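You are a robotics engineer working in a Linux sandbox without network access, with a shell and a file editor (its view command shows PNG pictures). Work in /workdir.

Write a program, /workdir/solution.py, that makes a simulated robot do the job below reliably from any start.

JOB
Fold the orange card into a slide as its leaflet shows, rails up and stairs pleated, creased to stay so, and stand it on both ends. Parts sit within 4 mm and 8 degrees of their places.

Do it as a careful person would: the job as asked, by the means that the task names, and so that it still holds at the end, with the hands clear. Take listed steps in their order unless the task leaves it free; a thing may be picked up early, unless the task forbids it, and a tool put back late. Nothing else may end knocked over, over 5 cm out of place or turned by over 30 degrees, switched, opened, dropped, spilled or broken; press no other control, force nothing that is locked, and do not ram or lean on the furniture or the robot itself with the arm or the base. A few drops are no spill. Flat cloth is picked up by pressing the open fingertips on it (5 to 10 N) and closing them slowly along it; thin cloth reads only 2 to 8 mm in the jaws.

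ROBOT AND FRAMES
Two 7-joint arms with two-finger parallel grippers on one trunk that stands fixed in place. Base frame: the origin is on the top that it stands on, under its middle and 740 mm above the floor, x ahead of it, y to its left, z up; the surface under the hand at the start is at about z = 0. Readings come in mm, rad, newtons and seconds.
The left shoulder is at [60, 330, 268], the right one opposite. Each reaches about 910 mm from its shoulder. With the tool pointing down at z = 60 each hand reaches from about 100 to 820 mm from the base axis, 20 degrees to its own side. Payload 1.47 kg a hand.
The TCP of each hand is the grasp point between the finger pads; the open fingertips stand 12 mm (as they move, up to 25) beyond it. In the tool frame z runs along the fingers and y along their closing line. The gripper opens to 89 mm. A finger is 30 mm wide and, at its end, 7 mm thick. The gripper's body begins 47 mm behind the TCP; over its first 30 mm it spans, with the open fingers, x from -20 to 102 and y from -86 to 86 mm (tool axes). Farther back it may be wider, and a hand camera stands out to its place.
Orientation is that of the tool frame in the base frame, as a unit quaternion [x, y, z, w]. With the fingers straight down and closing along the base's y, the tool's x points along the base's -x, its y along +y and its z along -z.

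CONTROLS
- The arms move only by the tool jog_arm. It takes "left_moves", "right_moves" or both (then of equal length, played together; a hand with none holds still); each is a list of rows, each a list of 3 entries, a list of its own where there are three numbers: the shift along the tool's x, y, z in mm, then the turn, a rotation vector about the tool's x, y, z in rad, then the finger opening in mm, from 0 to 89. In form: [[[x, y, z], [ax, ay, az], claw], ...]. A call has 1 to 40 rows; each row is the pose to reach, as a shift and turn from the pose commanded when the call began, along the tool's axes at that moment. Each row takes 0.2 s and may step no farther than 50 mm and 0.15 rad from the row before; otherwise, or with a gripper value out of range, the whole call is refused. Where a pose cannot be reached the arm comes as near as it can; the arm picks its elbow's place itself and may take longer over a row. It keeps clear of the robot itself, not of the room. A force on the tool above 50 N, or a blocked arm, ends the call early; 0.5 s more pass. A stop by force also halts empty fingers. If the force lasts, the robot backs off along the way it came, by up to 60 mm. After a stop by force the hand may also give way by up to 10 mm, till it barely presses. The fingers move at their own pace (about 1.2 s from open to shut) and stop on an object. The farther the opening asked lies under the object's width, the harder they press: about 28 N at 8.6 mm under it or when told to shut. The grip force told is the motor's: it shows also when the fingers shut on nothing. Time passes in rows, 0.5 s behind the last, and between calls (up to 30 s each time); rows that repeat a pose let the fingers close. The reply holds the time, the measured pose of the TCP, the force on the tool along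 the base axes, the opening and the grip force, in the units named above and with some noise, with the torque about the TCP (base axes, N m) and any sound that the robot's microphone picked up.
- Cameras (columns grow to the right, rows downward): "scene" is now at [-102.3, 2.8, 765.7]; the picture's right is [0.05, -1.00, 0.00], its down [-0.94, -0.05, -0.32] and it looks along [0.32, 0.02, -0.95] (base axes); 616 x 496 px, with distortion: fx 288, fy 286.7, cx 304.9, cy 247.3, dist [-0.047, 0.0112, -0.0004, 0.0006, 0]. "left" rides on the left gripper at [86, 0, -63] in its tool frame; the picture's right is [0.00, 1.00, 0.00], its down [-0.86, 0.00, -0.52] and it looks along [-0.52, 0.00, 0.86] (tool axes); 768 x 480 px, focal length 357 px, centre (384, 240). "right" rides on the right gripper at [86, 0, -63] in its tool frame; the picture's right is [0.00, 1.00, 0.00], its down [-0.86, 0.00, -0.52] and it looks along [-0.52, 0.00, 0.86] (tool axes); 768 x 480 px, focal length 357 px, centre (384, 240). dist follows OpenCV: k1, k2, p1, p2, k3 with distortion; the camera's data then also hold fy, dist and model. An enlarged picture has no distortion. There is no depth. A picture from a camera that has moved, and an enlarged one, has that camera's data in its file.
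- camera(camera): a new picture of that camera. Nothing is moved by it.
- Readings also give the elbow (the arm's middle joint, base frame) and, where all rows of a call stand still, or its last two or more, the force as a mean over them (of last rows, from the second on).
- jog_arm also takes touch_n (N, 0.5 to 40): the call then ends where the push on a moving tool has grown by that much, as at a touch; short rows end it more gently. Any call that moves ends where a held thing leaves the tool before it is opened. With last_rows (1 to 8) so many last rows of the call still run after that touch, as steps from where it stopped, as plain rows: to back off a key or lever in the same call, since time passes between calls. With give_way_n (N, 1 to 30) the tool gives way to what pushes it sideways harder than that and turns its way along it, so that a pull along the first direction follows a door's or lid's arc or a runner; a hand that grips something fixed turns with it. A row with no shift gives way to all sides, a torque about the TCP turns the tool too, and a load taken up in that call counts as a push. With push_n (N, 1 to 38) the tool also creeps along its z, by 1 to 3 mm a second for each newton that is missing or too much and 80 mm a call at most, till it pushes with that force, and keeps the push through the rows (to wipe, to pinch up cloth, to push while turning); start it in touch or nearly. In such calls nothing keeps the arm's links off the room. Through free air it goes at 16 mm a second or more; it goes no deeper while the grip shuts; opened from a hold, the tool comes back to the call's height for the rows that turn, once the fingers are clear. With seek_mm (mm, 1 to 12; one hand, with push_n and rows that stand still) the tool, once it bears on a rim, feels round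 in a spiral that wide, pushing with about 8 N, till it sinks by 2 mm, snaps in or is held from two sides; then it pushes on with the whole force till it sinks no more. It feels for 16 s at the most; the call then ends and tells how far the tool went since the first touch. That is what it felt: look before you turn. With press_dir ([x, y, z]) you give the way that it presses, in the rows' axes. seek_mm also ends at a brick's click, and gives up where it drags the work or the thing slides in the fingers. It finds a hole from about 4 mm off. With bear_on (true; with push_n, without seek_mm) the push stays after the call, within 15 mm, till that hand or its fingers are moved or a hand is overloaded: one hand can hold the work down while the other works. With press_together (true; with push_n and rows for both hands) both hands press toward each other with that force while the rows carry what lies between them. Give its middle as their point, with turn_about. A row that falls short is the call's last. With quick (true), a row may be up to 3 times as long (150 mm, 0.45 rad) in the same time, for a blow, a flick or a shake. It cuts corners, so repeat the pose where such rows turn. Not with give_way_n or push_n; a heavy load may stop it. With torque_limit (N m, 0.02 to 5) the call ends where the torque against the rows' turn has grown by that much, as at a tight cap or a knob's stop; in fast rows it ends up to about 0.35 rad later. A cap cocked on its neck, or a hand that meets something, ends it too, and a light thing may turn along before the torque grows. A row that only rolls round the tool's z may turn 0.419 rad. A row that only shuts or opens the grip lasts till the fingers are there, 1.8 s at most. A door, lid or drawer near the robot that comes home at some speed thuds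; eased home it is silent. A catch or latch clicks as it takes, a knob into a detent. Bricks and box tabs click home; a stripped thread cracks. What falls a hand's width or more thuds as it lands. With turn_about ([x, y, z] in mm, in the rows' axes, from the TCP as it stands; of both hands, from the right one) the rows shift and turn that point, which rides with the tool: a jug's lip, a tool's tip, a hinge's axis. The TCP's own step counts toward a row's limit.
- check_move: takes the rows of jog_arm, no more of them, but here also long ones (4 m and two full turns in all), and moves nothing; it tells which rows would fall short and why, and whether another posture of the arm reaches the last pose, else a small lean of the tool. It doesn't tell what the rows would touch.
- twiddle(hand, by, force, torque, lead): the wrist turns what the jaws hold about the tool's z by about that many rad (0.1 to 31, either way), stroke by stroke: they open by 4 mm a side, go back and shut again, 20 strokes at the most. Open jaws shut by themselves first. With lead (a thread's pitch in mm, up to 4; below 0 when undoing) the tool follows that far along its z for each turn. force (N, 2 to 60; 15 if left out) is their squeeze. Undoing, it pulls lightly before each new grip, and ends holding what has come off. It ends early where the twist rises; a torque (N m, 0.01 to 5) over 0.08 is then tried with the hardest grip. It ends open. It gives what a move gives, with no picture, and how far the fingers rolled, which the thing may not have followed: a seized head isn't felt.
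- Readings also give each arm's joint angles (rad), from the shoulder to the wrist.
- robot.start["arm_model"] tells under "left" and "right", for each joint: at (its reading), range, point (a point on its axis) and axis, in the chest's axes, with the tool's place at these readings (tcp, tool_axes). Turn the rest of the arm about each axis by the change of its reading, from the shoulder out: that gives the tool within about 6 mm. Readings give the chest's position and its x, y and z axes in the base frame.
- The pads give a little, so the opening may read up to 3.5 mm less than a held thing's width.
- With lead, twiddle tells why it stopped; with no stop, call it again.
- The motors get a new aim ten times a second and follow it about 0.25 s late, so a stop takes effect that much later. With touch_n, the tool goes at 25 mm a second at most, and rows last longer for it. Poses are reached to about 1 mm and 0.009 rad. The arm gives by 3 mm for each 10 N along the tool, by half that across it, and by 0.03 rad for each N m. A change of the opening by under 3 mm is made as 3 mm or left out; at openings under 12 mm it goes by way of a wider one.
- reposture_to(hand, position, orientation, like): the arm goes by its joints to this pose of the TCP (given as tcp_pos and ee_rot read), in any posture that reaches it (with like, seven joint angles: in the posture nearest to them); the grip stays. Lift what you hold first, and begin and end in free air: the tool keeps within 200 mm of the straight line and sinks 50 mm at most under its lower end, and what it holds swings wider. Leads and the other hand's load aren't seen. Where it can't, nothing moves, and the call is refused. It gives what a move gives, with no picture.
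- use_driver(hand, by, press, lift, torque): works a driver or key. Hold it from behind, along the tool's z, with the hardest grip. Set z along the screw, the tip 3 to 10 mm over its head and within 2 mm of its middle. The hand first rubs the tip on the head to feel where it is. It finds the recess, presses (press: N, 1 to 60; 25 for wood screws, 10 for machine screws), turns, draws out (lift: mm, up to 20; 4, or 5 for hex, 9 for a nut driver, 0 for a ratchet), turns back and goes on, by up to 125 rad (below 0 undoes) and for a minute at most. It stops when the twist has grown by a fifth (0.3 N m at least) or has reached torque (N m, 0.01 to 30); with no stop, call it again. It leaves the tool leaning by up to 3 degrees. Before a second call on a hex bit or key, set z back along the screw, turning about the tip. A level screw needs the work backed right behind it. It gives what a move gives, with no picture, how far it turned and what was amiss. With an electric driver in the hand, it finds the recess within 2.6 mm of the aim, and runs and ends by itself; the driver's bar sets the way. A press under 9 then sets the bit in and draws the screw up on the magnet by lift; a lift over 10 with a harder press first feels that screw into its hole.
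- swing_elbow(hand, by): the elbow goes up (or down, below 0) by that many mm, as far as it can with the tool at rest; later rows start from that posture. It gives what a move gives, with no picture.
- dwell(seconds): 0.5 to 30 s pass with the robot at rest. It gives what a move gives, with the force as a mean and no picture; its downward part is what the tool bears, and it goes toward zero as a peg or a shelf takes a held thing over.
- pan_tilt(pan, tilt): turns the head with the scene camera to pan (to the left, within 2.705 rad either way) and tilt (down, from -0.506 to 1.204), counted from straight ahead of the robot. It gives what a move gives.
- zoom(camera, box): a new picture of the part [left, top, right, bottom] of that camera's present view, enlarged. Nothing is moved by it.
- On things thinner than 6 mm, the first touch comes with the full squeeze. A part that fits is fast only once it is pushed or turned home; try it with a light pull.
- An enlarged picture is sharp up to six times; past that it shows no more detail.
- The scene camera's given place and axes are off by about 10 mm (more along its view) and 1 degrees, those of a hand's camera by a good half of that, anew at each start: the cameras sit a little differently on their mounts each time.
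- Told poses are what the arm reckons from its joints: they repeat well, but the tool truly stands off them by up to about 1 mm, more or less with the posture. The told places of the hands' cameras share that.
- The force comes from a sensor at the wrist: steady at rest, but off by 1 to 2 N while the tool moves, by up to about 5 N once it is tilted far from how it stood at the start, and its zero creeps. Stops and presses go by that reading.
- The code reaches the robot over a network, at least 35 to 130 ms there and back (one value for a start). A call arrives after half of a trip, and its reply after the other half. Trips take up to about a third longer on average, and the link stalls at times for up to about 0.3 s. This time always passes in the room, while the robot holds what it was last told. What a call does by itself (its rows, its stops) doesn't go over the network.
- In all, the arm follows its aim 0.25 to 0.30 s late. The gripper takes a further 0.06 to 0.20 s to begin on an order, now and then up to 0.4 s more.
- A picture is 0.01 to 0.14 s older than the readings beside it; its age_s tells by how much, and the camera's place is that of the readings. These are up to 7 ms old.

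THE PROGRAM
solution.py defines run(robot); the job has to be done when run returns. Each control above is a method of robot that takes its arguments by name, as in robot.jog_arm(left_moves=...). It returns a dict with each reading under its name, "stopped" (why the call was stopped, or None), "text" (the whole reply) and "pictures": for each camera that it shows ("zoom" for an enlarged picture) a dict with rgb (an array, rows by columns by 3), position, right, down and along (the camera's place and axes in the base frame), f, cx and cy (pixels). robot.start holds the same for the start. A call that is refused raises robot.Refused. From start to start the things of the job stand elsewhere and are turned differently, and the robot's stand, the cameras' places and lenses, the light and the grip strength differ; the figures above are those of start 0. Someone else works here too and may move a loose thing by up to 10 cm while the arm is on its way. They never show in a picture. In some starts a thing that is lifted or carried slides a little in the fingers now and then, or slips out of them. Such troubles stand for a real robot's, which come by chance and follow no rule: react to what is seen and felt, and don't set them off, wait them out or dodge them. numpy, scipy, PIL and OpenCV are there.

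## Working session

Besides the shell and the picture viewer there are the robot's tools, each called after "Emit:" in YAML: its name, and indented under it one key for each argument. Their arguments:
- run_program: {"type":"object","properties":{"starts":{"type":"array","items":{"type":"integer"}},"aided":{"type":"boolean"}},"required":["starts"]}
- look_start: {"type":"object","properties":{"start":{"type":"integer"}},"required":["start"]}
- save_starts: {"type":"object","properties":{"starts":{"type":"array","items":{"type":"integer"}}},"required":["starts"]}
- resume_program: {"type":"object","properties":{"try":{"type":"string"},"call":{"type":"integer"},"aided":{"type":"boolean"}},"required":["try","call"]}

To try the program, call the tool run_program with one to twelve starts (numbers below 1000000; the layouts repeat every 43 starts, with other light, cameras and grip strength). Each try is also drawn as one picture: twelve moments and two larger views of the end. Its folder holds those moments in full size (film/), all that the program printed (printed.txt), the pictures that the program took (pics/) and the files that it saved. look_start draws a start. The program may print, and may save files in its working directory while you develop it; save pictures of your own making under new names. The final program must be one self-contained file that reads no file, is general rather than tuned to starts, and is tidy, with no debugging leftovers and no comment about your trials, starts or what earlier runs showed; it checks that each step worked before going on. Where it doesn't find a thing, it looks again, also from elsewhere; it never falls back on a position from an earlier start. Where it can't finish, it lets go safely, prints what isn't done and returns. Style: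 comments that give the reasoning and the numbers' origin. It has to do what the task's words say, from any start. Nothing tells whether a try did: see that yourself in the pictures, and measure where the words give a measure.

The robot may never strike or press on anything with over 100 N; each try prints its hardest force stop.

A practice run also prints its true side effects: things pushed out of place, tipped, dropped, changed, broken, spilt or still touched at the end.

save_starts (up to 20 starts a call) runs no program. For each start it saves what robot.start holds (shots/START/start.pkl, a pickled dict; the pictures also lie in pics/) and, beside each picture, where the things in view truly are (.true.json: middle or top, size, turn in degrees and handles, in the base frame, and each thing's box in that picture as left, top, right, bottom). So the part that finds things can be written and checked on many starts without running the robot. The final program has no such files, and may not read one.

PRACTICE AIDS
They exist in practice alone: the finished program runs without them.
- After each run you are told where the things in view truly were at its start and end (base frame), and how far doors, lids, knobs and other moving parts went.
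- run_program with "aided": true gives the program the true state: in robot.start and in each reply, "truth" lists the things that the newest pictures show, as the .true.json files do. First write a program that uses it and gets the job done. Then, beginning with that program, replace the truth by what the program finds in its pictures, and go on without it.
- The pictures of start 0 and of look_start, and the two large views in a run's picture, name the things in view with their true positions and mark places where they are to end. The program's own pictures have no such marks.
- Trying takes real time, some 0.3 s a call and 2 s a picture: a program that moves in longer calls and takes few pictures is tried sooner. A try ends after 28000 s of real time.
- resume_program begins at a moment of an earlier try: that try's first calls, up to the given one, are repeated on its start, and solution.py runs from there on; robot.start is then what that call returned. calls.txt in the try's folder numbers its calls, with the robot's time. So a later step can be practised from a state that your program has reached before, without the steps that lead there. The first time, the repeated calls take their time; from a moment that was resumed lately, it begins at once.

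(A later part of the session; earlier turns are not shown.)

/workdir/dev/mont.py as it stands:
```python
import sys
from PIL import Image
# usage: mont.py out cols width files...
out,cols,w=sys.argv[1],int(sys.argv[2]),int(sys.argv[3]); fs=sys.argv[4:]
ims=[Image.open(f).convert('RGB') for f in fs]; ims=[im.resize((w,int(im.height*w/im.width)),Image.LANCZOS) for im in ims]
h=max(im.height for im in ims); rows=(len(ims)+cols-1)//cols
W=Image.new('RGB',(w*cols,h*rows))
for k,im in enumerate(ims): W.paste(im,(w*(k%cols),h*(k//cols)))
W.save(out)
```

```bash
cd /workdir
head -3 runs/027_start26/printed.txt | cut -c1-200
cat > dev/chain.py <<'E'
import numpy as np
from scipy.optimize import minimize
np.set_printoptions(precision=1,suppress=True,linewidth=150)
L=np.array([44,28,28,28,28,28.])
def pts(q):
    th=np.radians(np.cumsum(q)); n=len(q)
    return np.vstack([[0,0],np.cumsum(np.c_[np.cos(th),np.sin(th)]*L[:n,None],0)])   # H1..H(n+1)
class Chain:
    def __init__(s,f=.11,e0=9.,a=.48,b=4.,rel=.85,kpow=1.):
        s.q=np.zeros(6); s.r=np.zeros(6); s.D=np.zeros(6); s.x=np.ones(6); s.f=f; s.e0=e0; s.a=a; s.b=b; s.rel=rel; s.kpow=kpow
    def E(s): return np.maximum(s.e0,s.a*s.D+s.b)
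    def k(s): return (s.e0/s.E())**s.kpow/s.e0
    def upd(s,hold=False):
        s.D=np.maximum(s.D,abs(s.q)); E=s.E()
        if hold: s.x=np.where(abs(s.q-s.r)>E*s.rel,s.rel,s.x); E=E*s.rel
        s.r=np.clip(s.r,s.q-E,s.q+E)
    def step(s,n,P=None,th=None):
        """hinges 0..n-1 active; hinge n-1 at P, child direction th"""
        E=s.E()[:n]; k=s.k()[:n]; r=s.r[:n]; q0=s.q[:n].copy(); eps=.15
        def fn(q):
            d=q-r; c=np.clip(d,-E,E); dq=q-q0; sq=np.sqrt(dq*dq+eps*eps)
            return (k*c*(d-c/2)).sum()+s.f*sq.sum(), k*c+s.f*dq/sq
        cons=[]
        if P is not None:
            def c(q): return np.r_[pts(q)[n-1]-P, q.sum()-th] if n>2 else np.r_[q[0]-np.degrees(np.arctan2(P[1],P[0])),q.sum()-th] if n==2 else np.r_[q.sum()-th]
            cons=[{'type':'eq','fun':c}]
        res=minimize(fn,q0,jac=True,constraints=cons,bounds=[(-140,175)]*n,method='SLSQP',options=dict(maxiter=200,ftol=1e-7))
        s.q[:n]=res.x; s.upd()
    def move(s,n,P,th,step=3.):
        P0=pts(s.q)[n-1]; t0=s.q[:n].sum(); N=int(max(1,abs(th-t0)/step,np.linalg.norm(P-P0)/1.))
        for i in range(N): s.step(n,P0+(P-P0)*(i+1)/N,t0+(th-t0)*(i+1)/N)
    def free(s):
        k=s.k(); b=s.f/k; s.q=np.clip(s.q,s.r-b,s.r+b)
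if __name__=='__main__':
    c=Chain()
    for k,tos in enumerate([(-88,),(-130,-142),(130,145,152),(-130,-150,-160,-170),(130,150,170,180),(-130,-150,-160,-170)]):
        P=pts(c.q)[k]; t0=c.q[:k].sum()
        for to in tos: c.move(k+1,P,t0+to); print(k,to,c.q)
        c.upd(True); c.move(k+1,P,t0+(np.sign(to)*88 if k else -52)); c.free(); print('free',c.q)
E
python3 dev/chain.py
```

```text
posture right 0 [-0.08  1.48  2.59  1.88 -1.    2.45 -2.29] 0.39
k0 -88 [59.5, 88.5, -88.1, -0.3, 0.8, 0.6, 0.0, -0.0] FB [-0.2  0.7  0.1] gaps 2.1 2.1 
free [59.5, 88.5, -50.9, -0.1, 0.8, 0.6, 0.0, -0.0] FB [-0.2 -0.5  0.1] gaps 2.1 14.0 
0 -88 [-88.   0.   0.   0.   0.   0.]
free [-52.   0.   0.   0.   0.   0.]
1 -130 [ -52. -130.    0.    0.    0.    0.]
1 -142 [ -52. -140.    0.    0.    0.    0.]
free [-52.  -87.3   0.    0.    0.    0. ]
2 130 [-52.  -87.3 130.    0.    0.    0. ]
2 145 [-52.  -87.3 145.    0.    0.    0. ]
2 152 [-52.  -87.3 152.    0.    0.    0. ]
free [-52.  -87.3  88.    0.    0.    0. ]
3 -130 [-34.4 -93.1  45.9 -99.7   0.    0. ]
3 -150 [ -34.3  -93.    45.5 -119.5    0.     0. ]
3 -160 [ -34.2  -93.    45.2 -129.4    0.     0. ]
3 -170 [ -34.2  -92.9   45.1 -139.2    0.     0. ]
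free [-47.9 -87.3  81.  -81.5   0.    0. ]
4 130 [-83.8 -82.2 129.3 -41.1  72.1   0. ]
4 150 [-84.4 -81.3 129.2 -40.4  91.2   0. ]
4 170 [-85.  -80.6 129.1 -39.8 110.5   0. ]
4 180 [-85.2 -80.3 129.1 -39.5 120.2   0. ]
free [-52.7 -87.3  95.  -76.3  74.5   0. ]
5 -130 [-35.7 -69.7  73.2 -96.1  27.9 -76.4]
5 -150 [-35.7 -69.1  72.7 -96.2  27.5 -96. ]
5 -160 [ -35.7  -68.9   72.5  -96.2   27.4 -105.8]
5 -170 [ -35.7  -68.7   72.3  -96.3   27.2 -115.6]
free [-43.6 -81.3  80.6 -86.8  67.2 -67.1]
```

```bash
cd /workdir && ls dev && ls
```

```text
chain.py
e1.py
e10.py
e11.py
e12.py
e13.py
e14.py
e2.py
e3.py
e4.py
e5.py
e6.py
e7.py
e8.py
e9.py
f0.py
grid.py
kin0.py
lib0.py
mk.sh
model26.py
mont.py
pick26.py
__pycache__
dev
pics
runs
shots
solution.py
start0
```

```bash
cd /workdir && cat dev/lib0.py dev/kin0.py dev/f0.py
```

```text
import numpy as np, cv2, pickle, json, time
from scipy.spatial.transform import Rotation as Rot
from PIL import Image
np.set_printoptions(precision=2, suppress=True, linewidth=160)
SIDES = ('left', 'right')
def unit(v):
    v = np.asarray(v, float); return v / np.linalg.norm(v)
def pose(R, p):
    T = np.eye(4); T[:3, :3] = R; T[:3, 3] = p; return T
def rotm(v): return Rot.from_rotvec(np.asarray(v, float)).as_matrix()
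def rotv(R): return Rot.from_matrix(R).as_rotvec()
def inv(T): return pose(T[:3, :3].T, -T[:3, :3].T @ T[:3, 3])
def shift(v): return pose(np.eye(3), v)
def about(p, axis, a):
    R = rotm(unit(axis) * a); p = np.asarray(p, float); return pose(R, p - R @ p)
def tool(p, z, x):
    z = unit(z); x = np.asarray(x, float); x = unit(x - z * (x @ z)); return pose(np.c_[x, np.cross(z, x), z], p)
def between(A, B, s):
    return pose(A[:3, :3] @ rotm(s * rotv(A[:3, :3].T @ B[:3, :3])), A[:3, 3] + s * (B[:3, 3] - A[:3, 3]))
class Bot:
    def __init__(s, robot):
        s.r = robot; s.last = dict(robot.start); s.n = 0
        if 'left_tcp_pos' not in s.last: s.last.update(robot.dwell(seconds=.5))
        s.cmd = {h: s.at(h) for h in SIDES}
        s.gap = {h: min(89., s.last[h + '_finger_gap']) for h in SIDES}
    def at(s, h): return pose(Rot.from_quat(s.last[h + '_ee_rot']).as_matrix(), s.last[h + '_tcp_pos'])
    def force(s, h): return np.array(s.last[h + '_ft_force'])
    def note(s, r):
        s.last.update({k: v for k, v in r.items()}); return r
    def show(s, tag, hs=SIDES):
        for h in hs:
            T = s.at(h); e = inv(s.cmd[h]) @ T
            print(tag, h[0], 't%.1f' % s.last['time_s'], T[:3, 3], 'err', T[:3, 3] - s.cmd[h][:3, 3], '%.2fdeg' % np.degrees(np.linalg.norm(rotv(e[:3, :3]))), 'F', s.force(h), 'M', s.last[h + '_ft_torque'], 'gap', s.last[h + '_finger_gap'], s.last[h + '_gripper_force'], (s.last['stopped'] or '').split('\n')[0][:90])
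    def play(s, paths, **kw):
        n = max(len(p) for p in paths.values())
        paths = {h: p + [p[-1]] * (n - len(p)) for h, p in paths.items()}
        for i in range(0, n, 40):
            args = {}
            for h, p in paths.items():
                rows = []
                for T, g in p[i:i + 40]:
                    D = inv(s.cmd[h]) @ T
                    rows.append([D[:3, 3].tolist(), rotv(D[:3, :3]).tolist(), float(g)])
                args[h + '_moves'] = rows
            r = s.note(s.r.jog_arm(**args, **kw))
            for h, p in paths.items():
                s.cmd[h], s.gap[h] = p[min(i + 40, n) - 1]
                if r['stopped']: s.cmd[h] = s.at(h)
            if r['stopped']: break
        return r
    def line(s, h, T, gap=None, mm=30., rad=.12, start=None):
        A = s.cmd[h] if start is None else start; D = inv(A) @ T
        n = int(max(1, np.ceil(np.linalg.norm(D[:3, 3]) / mm), np.ceil(np.linalg.norm(rotv(D[:3, :3])) / rad)))
        return [(between(A, T, (i + 1) / n), s.gap[h] if gap is None else gap) for i in range(n)]
    def go(s, h, T, gap=None, mm=30., rad=.12, **kw): return s.play({h: s.line(h, T, gap, mm, rad)}, **kw)
    def grip(s, h, gap): return s.play({h: [(s.cmd[h], gap)]})
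    def repost(s, h, T, like=None):
        kw = {} if like is None else {'like': [float(x) for x in like]}
        r = s.note(s.r.reposture_to(hand=h, position=T[:3, 3].tolist(), orientation=Rot.from_matrix(T[:3, :3]).as_quat().tolist(), **kw))
        s.cmd[h] = T if not r['stopped'] else s.at(h)
        return r
    def pic(s, cam, box=None):
        r = s.r.camera(camera=cam) if box is None else s.r.zoom(camera=cam, box=[int(b) for b in box])
        if 'truth' in r: s.last['truth'] = r['truth']
        return r['pictures'][cam if box is None else 'zoom']
    def truth(s): return {t['name']: t for t in s.last.get('truth', [])}
CAM = pose(np.c_[[0,1.,0], unit([-.856,0,-.517]), unit([-.517,0,.856])], [86.,0,-63])
def cam_tool(target, along, dist, down):
    a = unit(along); d = np.asarray(down, float); d = unit(d - a*(d@a))
    return pose(np.c_[np.cross(d,a), d, a], np.asarray(target,float) - a*dist) @ inv(CAM)
def savepic(name, p):
    Image.fromarray(p['rgb']).save(name + '.png')
    json.dump({k: (v.tolist() if hasattr(v,'tolist') else v) for k, v in p.items() if k != 'rgb'}, open(name + '.json', 'w'))
def proj(p, X):
    d = np.asarray(X, float) - p['position']; z = d @ p['along']; x = d @ p['right'] / z; y = d @ p['down'] / z
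    if 'dist' in p:
        k1, k2, p1, p2, k3 = p['dist']; r = x*x + y*y; g = 1 + r*(k1 + r*(k2 + r*k3))
        x, y = x*g + 2*p1*x*y + p2*(r + 2*x*x), y*g + p1*(r + 2*y*y) + 2*p2*x*y
    return np.stack([p['cx'] + p['f']*x, p['cy'] + p.get('fy', p['f'])*y], -1)
def zoom_at(b, cam, full, X, w):
    u, v = proj(full, X); h = w * full['rgb'].shape[0] / full['rgb'].shape[1]
    return b.pic(cam, [u - w/2, v - h/2, u + w/2, v + h/2])
def tipz(g): return -29.9 + 55*np.sqrt(1 - ((g/2 - 9)/55)**2)
def angles(b):
    return {k[18:]: v['now'] for k, v in b.truth().items() if 'now' in v}
def card_truth(b):
    t = b.truth()['orange card slide']; a = np.radians(t['yaw'])
    return pose(rotm([0,0,a]), [t['centre'][0], t['centre'][1], 0]) @ shift([-80,0,0])
def still(b, h, n=3): return b.play({h: [(b.cmd[h], b.gap[h])]*n})
class Arm:
    def __init__(s, start, h):
        m = start['arm_model'][h]; C = pose(np.array(start['chest axes']).T, start['chest position'])
        T = np.eye(4); s.p = []; s.a = []
        for i in range(7):
            W = C @ T
            s.p.append(W[:3, :3] @ m['point'][i] + W[:3, 3]); s.a.append(unit(W[:3, :3] @ m['axis'][i]))
            T = T @ about(m['point'][i], m['axis'][i], -m['at'][i])
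        s.T0 = C @ T @ pose(Rot.from_matrix(np.array(m['tool_axes']).T).as_matrix(), m['tcp'])
        s.p = np.array(s.p); s.a = np.array(s.a); s.lo, s.hi = np.array(m['range']).T
        s.K = np.array([[[0, -a[2], a[1]], [a[2], 0, -a[0]], [-a[1], a[0], 0]] for a in s.a]); s.K2 = s.K @ s.K
    def fk(s, q):
        Rs = np.eye(3) + np.sin(q)[:, None, None] * s.K + (1 - np.cos(q))[:, None, None] * s.K2
        R = np.eye(3); t = np.zeros(3); P = np.empty((7, 3)); A = np.empty((7, 3))
        for i in range(7):
            P[i] = R @ s.p[i] + t; A[i] = R @ s.a[i]
            R = R @ Rs[i]; t = P[i] - R @ s.p[i]
        return pose(R, t) @ s.T0, P, A
    def ik(s, T, q, like=None, it=60, margin=.06):
        q = np.array(q, float)
        for k in range(it):
            E, P, A = s.fk(q)
            e = np.r_[(T[:3, 3] - E[:3, 3]) / 300, rotv(T[:3, :3] @ E[:3, :3].T)]
            J = np.r_[np.cross(A, E[:3, 3] - P).T / 300, A.T]
            Ji = J.T @ np.linalg.inv(J @ J.T + 1e-4 * np.eye(6) + .05 * (e @ e) * np.eye(6))
            d = Ji @ e
            if like is not None and k < it - 10: d += .3 * (np.eye(7) - Ji @ J) @ (like - q)
            elif e @ e < 1e-8: break
            q = np.clip(q + d * min(1, .4 / (abs(d).max() + 1e-9)), s.lo + margin, s.hi - margin)
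        return q, np.linalg.norm(e)
    def all(s, T, n=30, seed=0):
        rg = np.random.default_rng(seed); out = []
        for k in range(n):
            q, e = s.ik(T, rg.uniform(s.lo * .7, s.hi * .7))
            if e < 1e-3: out.append(q)
        return out
HU=[160,204,232,260,288,316]; NAMES=['platform','top riser','upper tread','middle riser','lower tread','bottom riser']
GA=tool([22-24.4,0,0],[1,0,0],[0,1,0])      # card frame with origin in the mid-plane
def ang(b,cams=('scene',)):
    o={}
    for c in cams: b.pic(c); o.update(angles(b))
    return o
def arc(f,a0,a1,step=5.):
    n=int(max(1,np.ceil(abs(a1-a0)/step))); return [f(a0+(a1-a0)*(i+1)/n) for i in range(n)]
def follow(A,q,W):
    T=A.fk(q)[0]; m=9
    for T2 in W:
        D=inv(T)@T2; n=int(max(1,np.linalg.norm(D[:3,3])/40,np.linalg.norm(rotv(D[:3,:3]))/.15))
        for i in range(n):
            q,e=A.ik(between(T,T2,(i+1)/n),q,margin=0,it=15)
            m=min(m,(q-A.lo).min(),(A.hi-q).min(), 9 if e<1e-3 else -e)
            if m<0: return m
        T=T2
    return m
ARMS={}
def settle(b,h,W):
    A=ARMS[h]; q0=np.array(b.last[h+'_joint angles'])
    c=[(min(follow(A,q,W[1:]),.4)-.02*abs(q-q0).sum()+A.fk(q)[1][3][2]/2000,q) for q in A.all(W[0],24)]
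    s,q=max(c,key=lambda x:x[0]); print('posture',h,q,follow(A,q,W[1:])); b.repost(h,W[0],like=q)
def panel(a,k):
    F=np.eye(4)
    for i in range(k): F=F@about([HU[i],0,0],[0,1,0],-np.radians(a[i]))
    return F
def settle2(b,h,Ws):
    A=ARMS[h]; q0=np.array(b.last[h+'_joint angles']); c=[]
    for i,W in enumerate(Ws):
        qs=[A.ik(W[0],q0)]; qs=[q for q,e in qs if e<1e-3]+A.all(W[0],16)
        c+=[(min(follow(A,q,W[1:]),.3)-.02*abs(q-q0).sum()+A.fk(q)[1][3][2]/2000,i,q) for q in qs]
    s,i,q=max(c,key=lambda x:x[0]); print('posture',h,i,q,'%.2f'%follow(A,q,Ws[i][1:])); b.repost(h,Ws[i][0],like=q); return i
def rep(b,tag,cams=('scene',)):
    a=ang(b,cams); print(tag,[a.get(n) for n in ['far rail','near rail']+NAMES],'FB',b.force('right'),'gaps',b.last['left_finger_gap'],b.last['right_finger_gap'],(b.last['stopped'] or '')[:60]); return a
```

```bash
cd /workdir && cat dev/pick26.py dev/e13.py dev/e14.py dev/chain.py
```

```text
def card2(x,y,deg): return pose(rotm([0,0,np.radians(deg)]), [x,y,0])
def pick26(robot):
    b = Bot(robot); h='left'; g=53
    for k in SIDES: ARMS[k]=Arm(robot.start,k)
    C = card_truth(b)
    up = lambda h: shift([0,0,380-b.cmd[h][2,3]]) @ b.cmd[h]
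    b.play({k: b.line(k, up(k)) for k in SIDES})
    b.go('right', tool([380,-300,420],[0,0,-1],[-1,0,0]))
    H=lambda w,u=171: tool([u,0,w+tipz(g)],[0,0,-1],[1,0,0])
    b.go(h, C@H(200,90), g); b.pic('left'); b.pic('scene'); C=card_truth(b); b.go(h, C@H(150,176)); b.go(h, C@H(5,176))
    b.go(h, C@H(-3,176), mm=1, touch_n=2); w=b.at(h)[2,3]-tipz(g)-.6
    C2=card2(385,150,-140)
    b.go(h,C@H(w),mm=3); b.go(h, C2@H(w), mm=6); b.go(h, C2@H(150)); b.pic('left'); b.pic('scene'); C3=card_truth(b)
    assert np.linalg.norm(C3[:3,3]-C2[:3,3])<22
    G=lambda u,w=0.9: C3@tool([u-24.4,0,w],[1,0,0],[0,1,0])
    b.repost(h, G(-40,120), like=[0.36,0.47,-0.57,2.55,0.95,1.88,-1.57])
    b.go(h, G(-20), 20); b.go(h, G(22), mm=8); b.grip(h,0); still(b,h)
    b.go(h, G(22,60), mm=10); b.go(h, G(22,340))
    b.go(h, tool([430,170,340],[-.3,-.95,0],[0,0,1])); b.show('station',[h])
    return b
def run(robot):
    b = Bot(robot); A,B='left','right'; b.gap[A]=0
    for h in SIDES: ARMS[h]=Arm(MODEL,h)
    b.go(A,shift([-110,-50,-50])@b.cmd[A]); ga=GA.copy(); K=b.cmd[A]@inv(ga); uB=44
    for s in (1,-1):
        if s<0:
            K0=K; f=lambda a:K0@about([0,0,0],[1,0,0],np.radians(a))
            b.play({A:[(T@ga,0) for T in arc(f,0,-180,8)]}); K=f(-180)
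        G=lambda dd,g,w=0: tool([uB,s*(24+dd+tipz(g)),w],[0,-s,0],[1,0,0])
        b.grip(B,20)
        if s>0: settle2(b,B,[[K@G(70,20),K@G(-10,2)]])
        b.go(B,K@G(70,20)); b.go(B,K@G(7,2),mm=15); b.grip(B,0); still(b,B,2); rep(b,'pinched')
        b.grip(A,8); ga=shift([0,-s*3.5,0])@GA; b.go(A,K@ga,mm=3); still(b,A,2); b.grip(A,0); still(b,A,2); b.show('regrip')
        K0=K; f=lambda a:K0@about([0,s*24,0],[s,0,0],-np.radians(a))
        b.play({A:[(T@ga,0) for T in arc(f,0,118,6)]+[(f(118)@ga,0)]*2}); rep(b,'118')
        b.play({A:[(T@ga,0) for T in arc(f,118,66,6)]}); b.grip(B,12); b.go(B,K@G(60,12),mm=15); rep(b,'free')
        b.play({A:[(T@ga,0) for T in arc(f,66,0,8)]})
        h=11.5; g=h+2.4; w=h-g/2
        b.go(B,K@G(25,g,w),g); b.go(B,K@G(12,g,w),mm=6); b.go(B,K@G(-9,g,w),mm=2); still(b,B,2); rep(b,'pushed'); b.show('p')
        b.play({B:[(K@G(-9,g,w-1),0)]*8}); rep(b,'V'); b.show('v'); savepic('V%d'%s,b.pic(B))
        b.note(robot.dwell(seconds=12)); b.play({B:[(K@G(-9,g,w),g)]*4}); b.go(B,K@G(12,g,w),mm=3); b.go(B,K@G(70,g,w)); rep(b,'done')
        print(b.truth()['orange card slide'], K@np.array([80,0,0,1]))
def run(robot):
    b = Bot(robot); A,B='left','right'; b.gap[A]=0
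    for h in SIDES: ARMS[h]=Arm(MODEL,h)
    ga=shift([0,3.5,0])@GA; K=b.cmd[A]@inv(ga); s=-1; d=18; dep=16
    a=ang(b,('scene',B)); 
    for k,tos in enumerate([(-88,),(-130,-142),(130,145,155,165),(-130,-150,-160,-170),(130,150,170,180),(-130,-150,-160,-170)]):
        an=[a[n] for n in NAMES]; F=K@panel(an,k); uk=HU[k]; sg=np.sign(tos[0])
        GG=lambda x: (lambda t,dd=0: F@about([uk,0,0],[0,1,0],np.radians(-t))@tool([uk+d+15,s*(24-dep+dd+tipz(2)),0],[0,-s,0],[x,0,0]))
        b.grip(B,26)
        i=settle2(b,B,[[G(an[k],70),G(an[k])]+arc(G,an[k],tos[-1],20) for G in (GG(1),GG(-1))]); G=GG((1,-1)[i])
        b.go(B,G(an[k]),mm=15); b.grip(B,0); still(b,B,2); now=an[k]
        for to in tos:
            b.play({B:[(T,0) for T in arc(G,now,to,5)]+[(G(to),0)]*2}); now=to; rep(b,'k%d %d'%(k,to),(B,'scene'))
        b.note(robot.dwell(seconds=10)); savepic('top%d'%k,b.pic(B))
        back=sg*88 if k else -52
        b.play({B:[(T,0) for T in arc(G,now,back,4)]}); b.grip(B,14); b.go(B,G(back,70),mm=10); a=rep(b,'free',(B,'scene')); savepic('free%d'%k,b.pic(B))
import numpy as np
from scipy.optimize import minimize
np.set_printoptions(precision=1,suppress=True,linewidth=150)
L=np.array([44,28,28,28,28,28.])
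def pts(q):
    th=np.radians(np.cumsum(q)); n=len(q)
    return np.vstack([[0,0],np.cumsum(np.c_[np.cos(th),np.sin(th)]*L[:n,None],0)])   # H1..H(n+1)
class Chain:
    def __init__(s,f=.11,e0=9.,a=.48,b=4.,rel=.85,kpow=1.):
        s.q=np.zeros(6); s.r=np.zeros(6); s.D=np.zeros(6); s.x=np.ones(6); s.f=f; s.e0=e0; s.a=a; s.b=b; s.rel=rel; s.kpow=kpow
    def E(s): return np.maximum(s.e0,s.a*s.D+s.b)
    def k(s): return (s.e0/s.E())**s.kpow/s.e0
    def upd(s,hold=False):
        s.D=np.maximum(s.D,abs(s.q)); E=s.E()
        if hold: s.x=np.where(abs(s.q-s.r)>E*s.rel,s.rel,s.x); E=E*s.rel
        s.r=np.clip(s.r,s.q-E,s.q+E)
    def step(s,n,P=None,th=None):
        """hinges 0..n-1 active; hinge n-1 at P, child direction th"""
        E=s.E()[:n]; k=s.k()[:n]; r=s.r[:n]; q0=s.q[:n].copy(); eps=.15
        def fn(q):
            d=q-r; c=np.clip(d,-E,E); dq=q-q0; sq=np.sqrt(dq*dq+eps*eps)
            return (k*c*(d-c/2)).sum()+s.f*sq.sum(), k*c+s.f*dq/sq
        cons=[]
        if P is not None:
            def c(q): return np.r_[pts(q)[n-1]-P, q.sum()-th] if n>2 else np.r_[q[0]-np.degrees(np.arctan2(P[1],P[0])),q.sum()-th] if n==2 else np.r_[q.sum()-th]
            cons=[{'type':'eq','fun':c}]
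        res=minimize(fn,q0,jac=True,constraints=cons,bounds=[(-140,175)]*n,method='SLSQP',options=dict(maxiter=200,ftol=1e-7))
        s.q[:n]=res.x; s.upd()
    def move(s,n,P,th,step=3.):
        P0=pts(s.q)[n-1]; t0=s.q[:n].sum(); N=int(max(1,abs(th-t0)/step,np.linalg.norm(P-P0)/1.))
        for i in range(N): s.step(n,P0+(P-P0)*(i+1)/N,t0+(th-t0)*(i+1)/N)
    def free(s):
        k=s.k(); b=s.f/k; s.q=np.clip(s.q,s.r-b,s.r+b)
if __name__=='__main__':
    c=Chain()
    for k,tos in enumerate([(-88,),(-130,-142),(130,145,152),(-130,-150,-160,-170),(130,150,170,180),(-130,-150,-160,-170)]):
        P=pts(c.q)[k]; t0=c.q[:k].sum()
        for to in tos: c.move(k+1,P,t0+to); print(k,to,c.q)
        c.upd(True); c.move(k+1,P,t0+(np.sign(to)*88 if k else -52)); c.free(); print('free',c.q)
```

```bash
cd /workdir && ls runs pics start0/pics shots/26 shots/26/pics; ls runs/027_start26 runs/027_start26/film; cat runs/027_start26/printed.txt | cut -c1-220
```

```text
pics:

runs:
001_start0
004_start0
005_start0
006_start0
007_start0
008_start0
009_start0
010_start0
011_start0
012_start0
013_start0
014_start26
015_start26
016_start26
017_start26
018_start26
019_start26
020_start26
021_start26
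022_start26
023_start112
023_start155
023_start69
024_start69
025_start26
026_start26
027_start26

shots/26:
pics
start.pkl

shots/26/pics:
000_left.json
000_left.png
000_left.true.json
000_right.json
000_right.png
000_right.true.json
000_scene.json
000_scene.png
000_scene.true.json

start0/pics:
000_left.json
000_left.png
000_right.json
000_right.png
000_scene.json
000_scene.png
runs/027_start26:
calls.txt
film
film.png
free0.json
free0.png
free1.json
free1.png
free2.json
free2.png
free3.json
free3.png
free4.json
free4.png
free5.json
free5.png
pics
printed.txt
solution.py
top0.json
top0.png
top1.json
top1.png
top2.json
top2.png
top3.json
top3.png
top4.json
top4.png
top5.json
top5.png

runs/027_start26/film:
00_42s.png
01_70s.png
02_121s.png
03_154s.png
04_196s.png
05_215s.png
06_252s.png
07_274s.png
08_311s.png
09_334s.png
10_371s.png
11_371s.png
posture right 0 [-0.08  1.48  2.59  1.88 -1.    2.45 -2.29] 0.39
k0 -88 [59.5, 88.5, -88.1, -0.3, 0.8, 0.6, 0.0, -0.0] FB [-0.2  0.7  0.1] gaps 2.1 2.1 
free [59.5, 88.5, -50.9, -0.1, 0.8, 0.6, 0.0, -0.0] FB [-0.2 -0.5  0.1] gaps 2.1 14.0 
posture right 0 [-0.92  0.86  2.5   2.07 -0.48  1.78 -1.87] 0.42
k1 -130 [59.5, 88.5, -48.8, -130.9, -0.7, 0.6, 0.0, -0.0] FB [0.2 0.3 0.3] gaps 2.1 2.1 
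k1 -142 [59.5, 88.5, -51.1, -140.0, -1.9, 0.6, 0.0, -0.0] FB [0.3 2.7 0.3] gaps 2.1 2.4 
free [59.5, 88.5, -48.6, -83.4, -0.6, 0.6, 0.0, -0.0] FB [-0.4 -0.2  0.1] gaps 2.1 14.0 
posture right 1 [-0.97  0.58  2.45  1.95 -0.36  1.63  2.57] 0.46
k2 130 [59.5, 88.5, -49.9, -78.3, 125.1, 0.3, 0.0, -0.0] FB [-0.9 -0.5  0.5] gaps 2.1 2.1 
k2 145 [59.5, 88.5, -50.1, -79.0, 141.3, 0.2, 0.0, -0.0] FB [-1.2 -0.3  0.5] gaps 2.1 2.1 
k2 155 [59.5, 88.5, -50.4, -78.0, 150.6, 0.1, 0.0, -0.0] FB [-1.1 -0.4  0.4] gaps 2.1 2.1 
k2 165 [59.5, 88.5, -55.7, -65.7, 152.5, -0.0, 0.0, -0.0] FB [-2.6 -1.3  0.6] gaps 2.1 2.1 
free [59.4, 88.5, -47.8, -82.6, 86.3, -0.1, 0.0, -0.0] FB [-0.3 -0.2  0.1] gaps 2.1 14.0 
posture right 0 [-0.85  0.87  2.55  2.1  -0.46  1.78 -1.87] 0.30
k3 -130 [59.4, 88.5, -28.1, -46.7, -42.0, -56.4, -0.8, -0.0] FB [-0.1  0.3  0.1] gaps 2.1 2.1 
k3 -150 [59.4, 88.5, -28.1, -47.9, -39.3, -78.2, -0.7, -0.0] FB [0.3 0.3 0.3] gaps 2.1 2.1 
k3 -160 [59.4, 88.5, -27.7, -49.6, -38.3, -87.9, -0.5, -0.0] FB [0.  0.2 0.6] gaps 2.1 2.1 
k3 -170 [59.4, 88.5, -28.0, -50.2, -36.2, -99.6, -0.5, -0.0] FB [0.3 0.3 0.4] gaps 2.1 2.1 
free [59.4, 88.5, -39.7, -68.6, 6.5, -46.5, 0.1, -0.0] FB [-0.3 -0.3  0. ] gaps 2.1 14.0 
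posture right 0 [-0.52  0.71  2.27  1.88 -0.54  1.72 -0.04] 0.36
k4 130 [59.4, 88.5, -80.4, -72.1, 42.3, 78.8, 12.3, 0.5] FB [-0.5 -0.8  0.5] gaps 2.1 2.1 
k4 150 [59.4, 88.5, -88.1, -58.8, 41.6, 84.8, 21.3, 0.6] FB [-0.2 -1.   0.5] gaps 2.1 2.1 
k4 170 [59.4, 88.5, -88.9, -55.3, 38.3, 87.3, 39.6, 0.6] FB [-0.4 -1.1  0.7] gaps 2.1 2.1 
k4 180 [59.4, 88.5, -88.6, -55.1, 37.5, 87.3, 50.2, 0.6] FB [ 0.  -1.1  0.3] gaps 2.1 2.1 
free [59.4, 88.5, -42.4, -83.4, -1.3, 44.8, 26.4, 0.0] FB [-0.2 -0.3  0. ] gaps 2.1 14.0 
posture right 0 [-0.27  1.05  2.44  2.03 -0.66  1.94 -1.25] 0.61
k5 -130 [59.4, 88.5, -29.4, -49.8, -8.6, -16.9, -24.5, -56.3] FB [-0.2 -0.1  0.2] gaps 2.1 2.1 
k5 -150 [59.4, 88.5, -29.9, -49.9, -7.1, -18.4, -23.1, -77.3] FB [-0.1 -0.2  0.2] gaps 2.1 2.1 
k5 -160 [59.4, 88.5, -29.9, -50.3, -6.8, -18.9, -21.8, -88.0] FB [-0.2 -0.3  0.2] gaps 2.1 2.1 
k5 -170 [59.4, 88.5, -29.4, -50.9, -6.1, -19.6, -20.6, -99.2] FB [-0.1 -0.2 -0.2] gaps 2.1 2.1 
free [59.4, 88.5, -38.3, -72.3, 1.1, 1.5, 1.2, -46.7] FB [-0.4 -0.5  0.1] gaps 2.1 14.0 
```

View /workdir/start0/pics/000_scene.png

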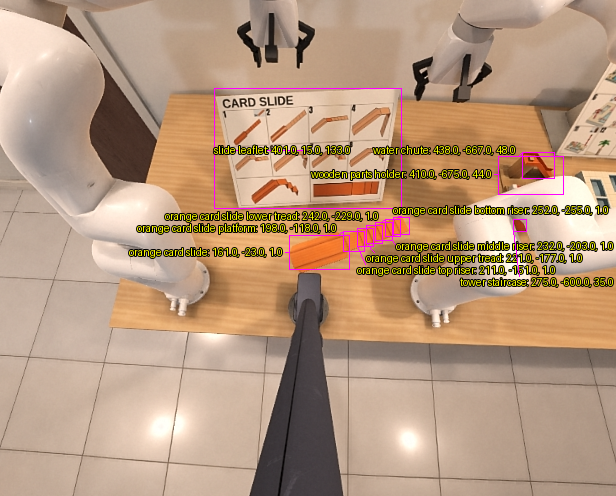

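```bash
cd /workdir && ls runs/001_start0 runs/001_start0/pics runs/004_start0; cat shots/26/pics/000_scene.true.json | head -150
```

```text
runs/001_start0:
calls.txt
film
film.png
pics
printed.txt
solution.py
z0.png
z1.png
z2.png
z3.png
z4.png
z5.png

runs/001_start0/pics:
000_left.json
000_left.png
000_right.json
000_right.png
000_scene.json
000_scene.png
001_zoom.json
001_zoom.png
002_zoom.json
002_zoom.png
003_zoom.json
003_zoom.png
004_zoom.json
004_zoom.png
005_zoom.json
005_zoom.png
006_zoom.json
006_zoom.png

runs/004_start0:
calls.txt
film
film.png
pics
printed.txt
solution.py
{"time_s": 0.0, "things": [{"name": "orange card slide", "centre": [141.0, 19.0, 1.0], "size": [160.0, 48.0, 2.0], "yaw": -116.0, "tilt": 0, "foot_top_z": [0.0, 2.0], "box": [245, 278, 310, 315]}, {"name": "orange card slide far rail", "centre": [170.0, 4.0, 1.0], "moves": "turns", "axis": [-0.44, -0.9, 0.0], "pivot": [163.0, 9.0, 1.0], "now": 0.0, "shut_open": [92.0, 0.0], "box": [253, 274, 308, 296]}, {"name": "orange card slide platform", "centre": [97.0, -73.0, 1.0], "moves": "turns", "axis": [-0.9, 0.44, 0.0], "pivot": [106.0, -53.0, 1.0], "now": -0.0, "shut_open": [-42.0, 0.0], "box": [304, 297, 326, 321]}, {"name": "orange card slide near rail", "centre": [111.0, 32.0, 1.0], "moves": "turns", "axis": [0.44, 0.9, 0.0], "pivot": [120.0, 30.0, 1.0], "now": 0.0, "shut_open": [92.0, 0.0], "box": [245, 295, 302, 318]}, {"name": "orange card slide top riser", "centre": [81.0, -106.0, 1.0], "moves": "turns", "axis": [-0.9, 0.44, 0.0], "pivot": [87.0, -93.0, 1.0], "now": -0.0, "shut_open": [-94.0, 0.0], "box": [321, 302, 337, 324]}, {"name": "orange card slide upper tread", "centre": [69.0, -131.0, 1.0], "moves": "turns", "axis": [-0.9, 0.44, 0.0], "pivot": [75.0, -118.0, 1.0], "now": -0.0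, "shut_open": [94.0, 0.0], "box": [332, 307, 347, 328]}]}
```

```bash
cd /workdir && python3 dev/mont.py /tmp/m.png 2 800 runs/001_start0/z0.png runs/001_start0/z1.png runs/001_start0/z2.png runs/001_start0/z3.png runs/001_start0/z4.png runs/001_start0/z5.png
```

```text
(no output)
```

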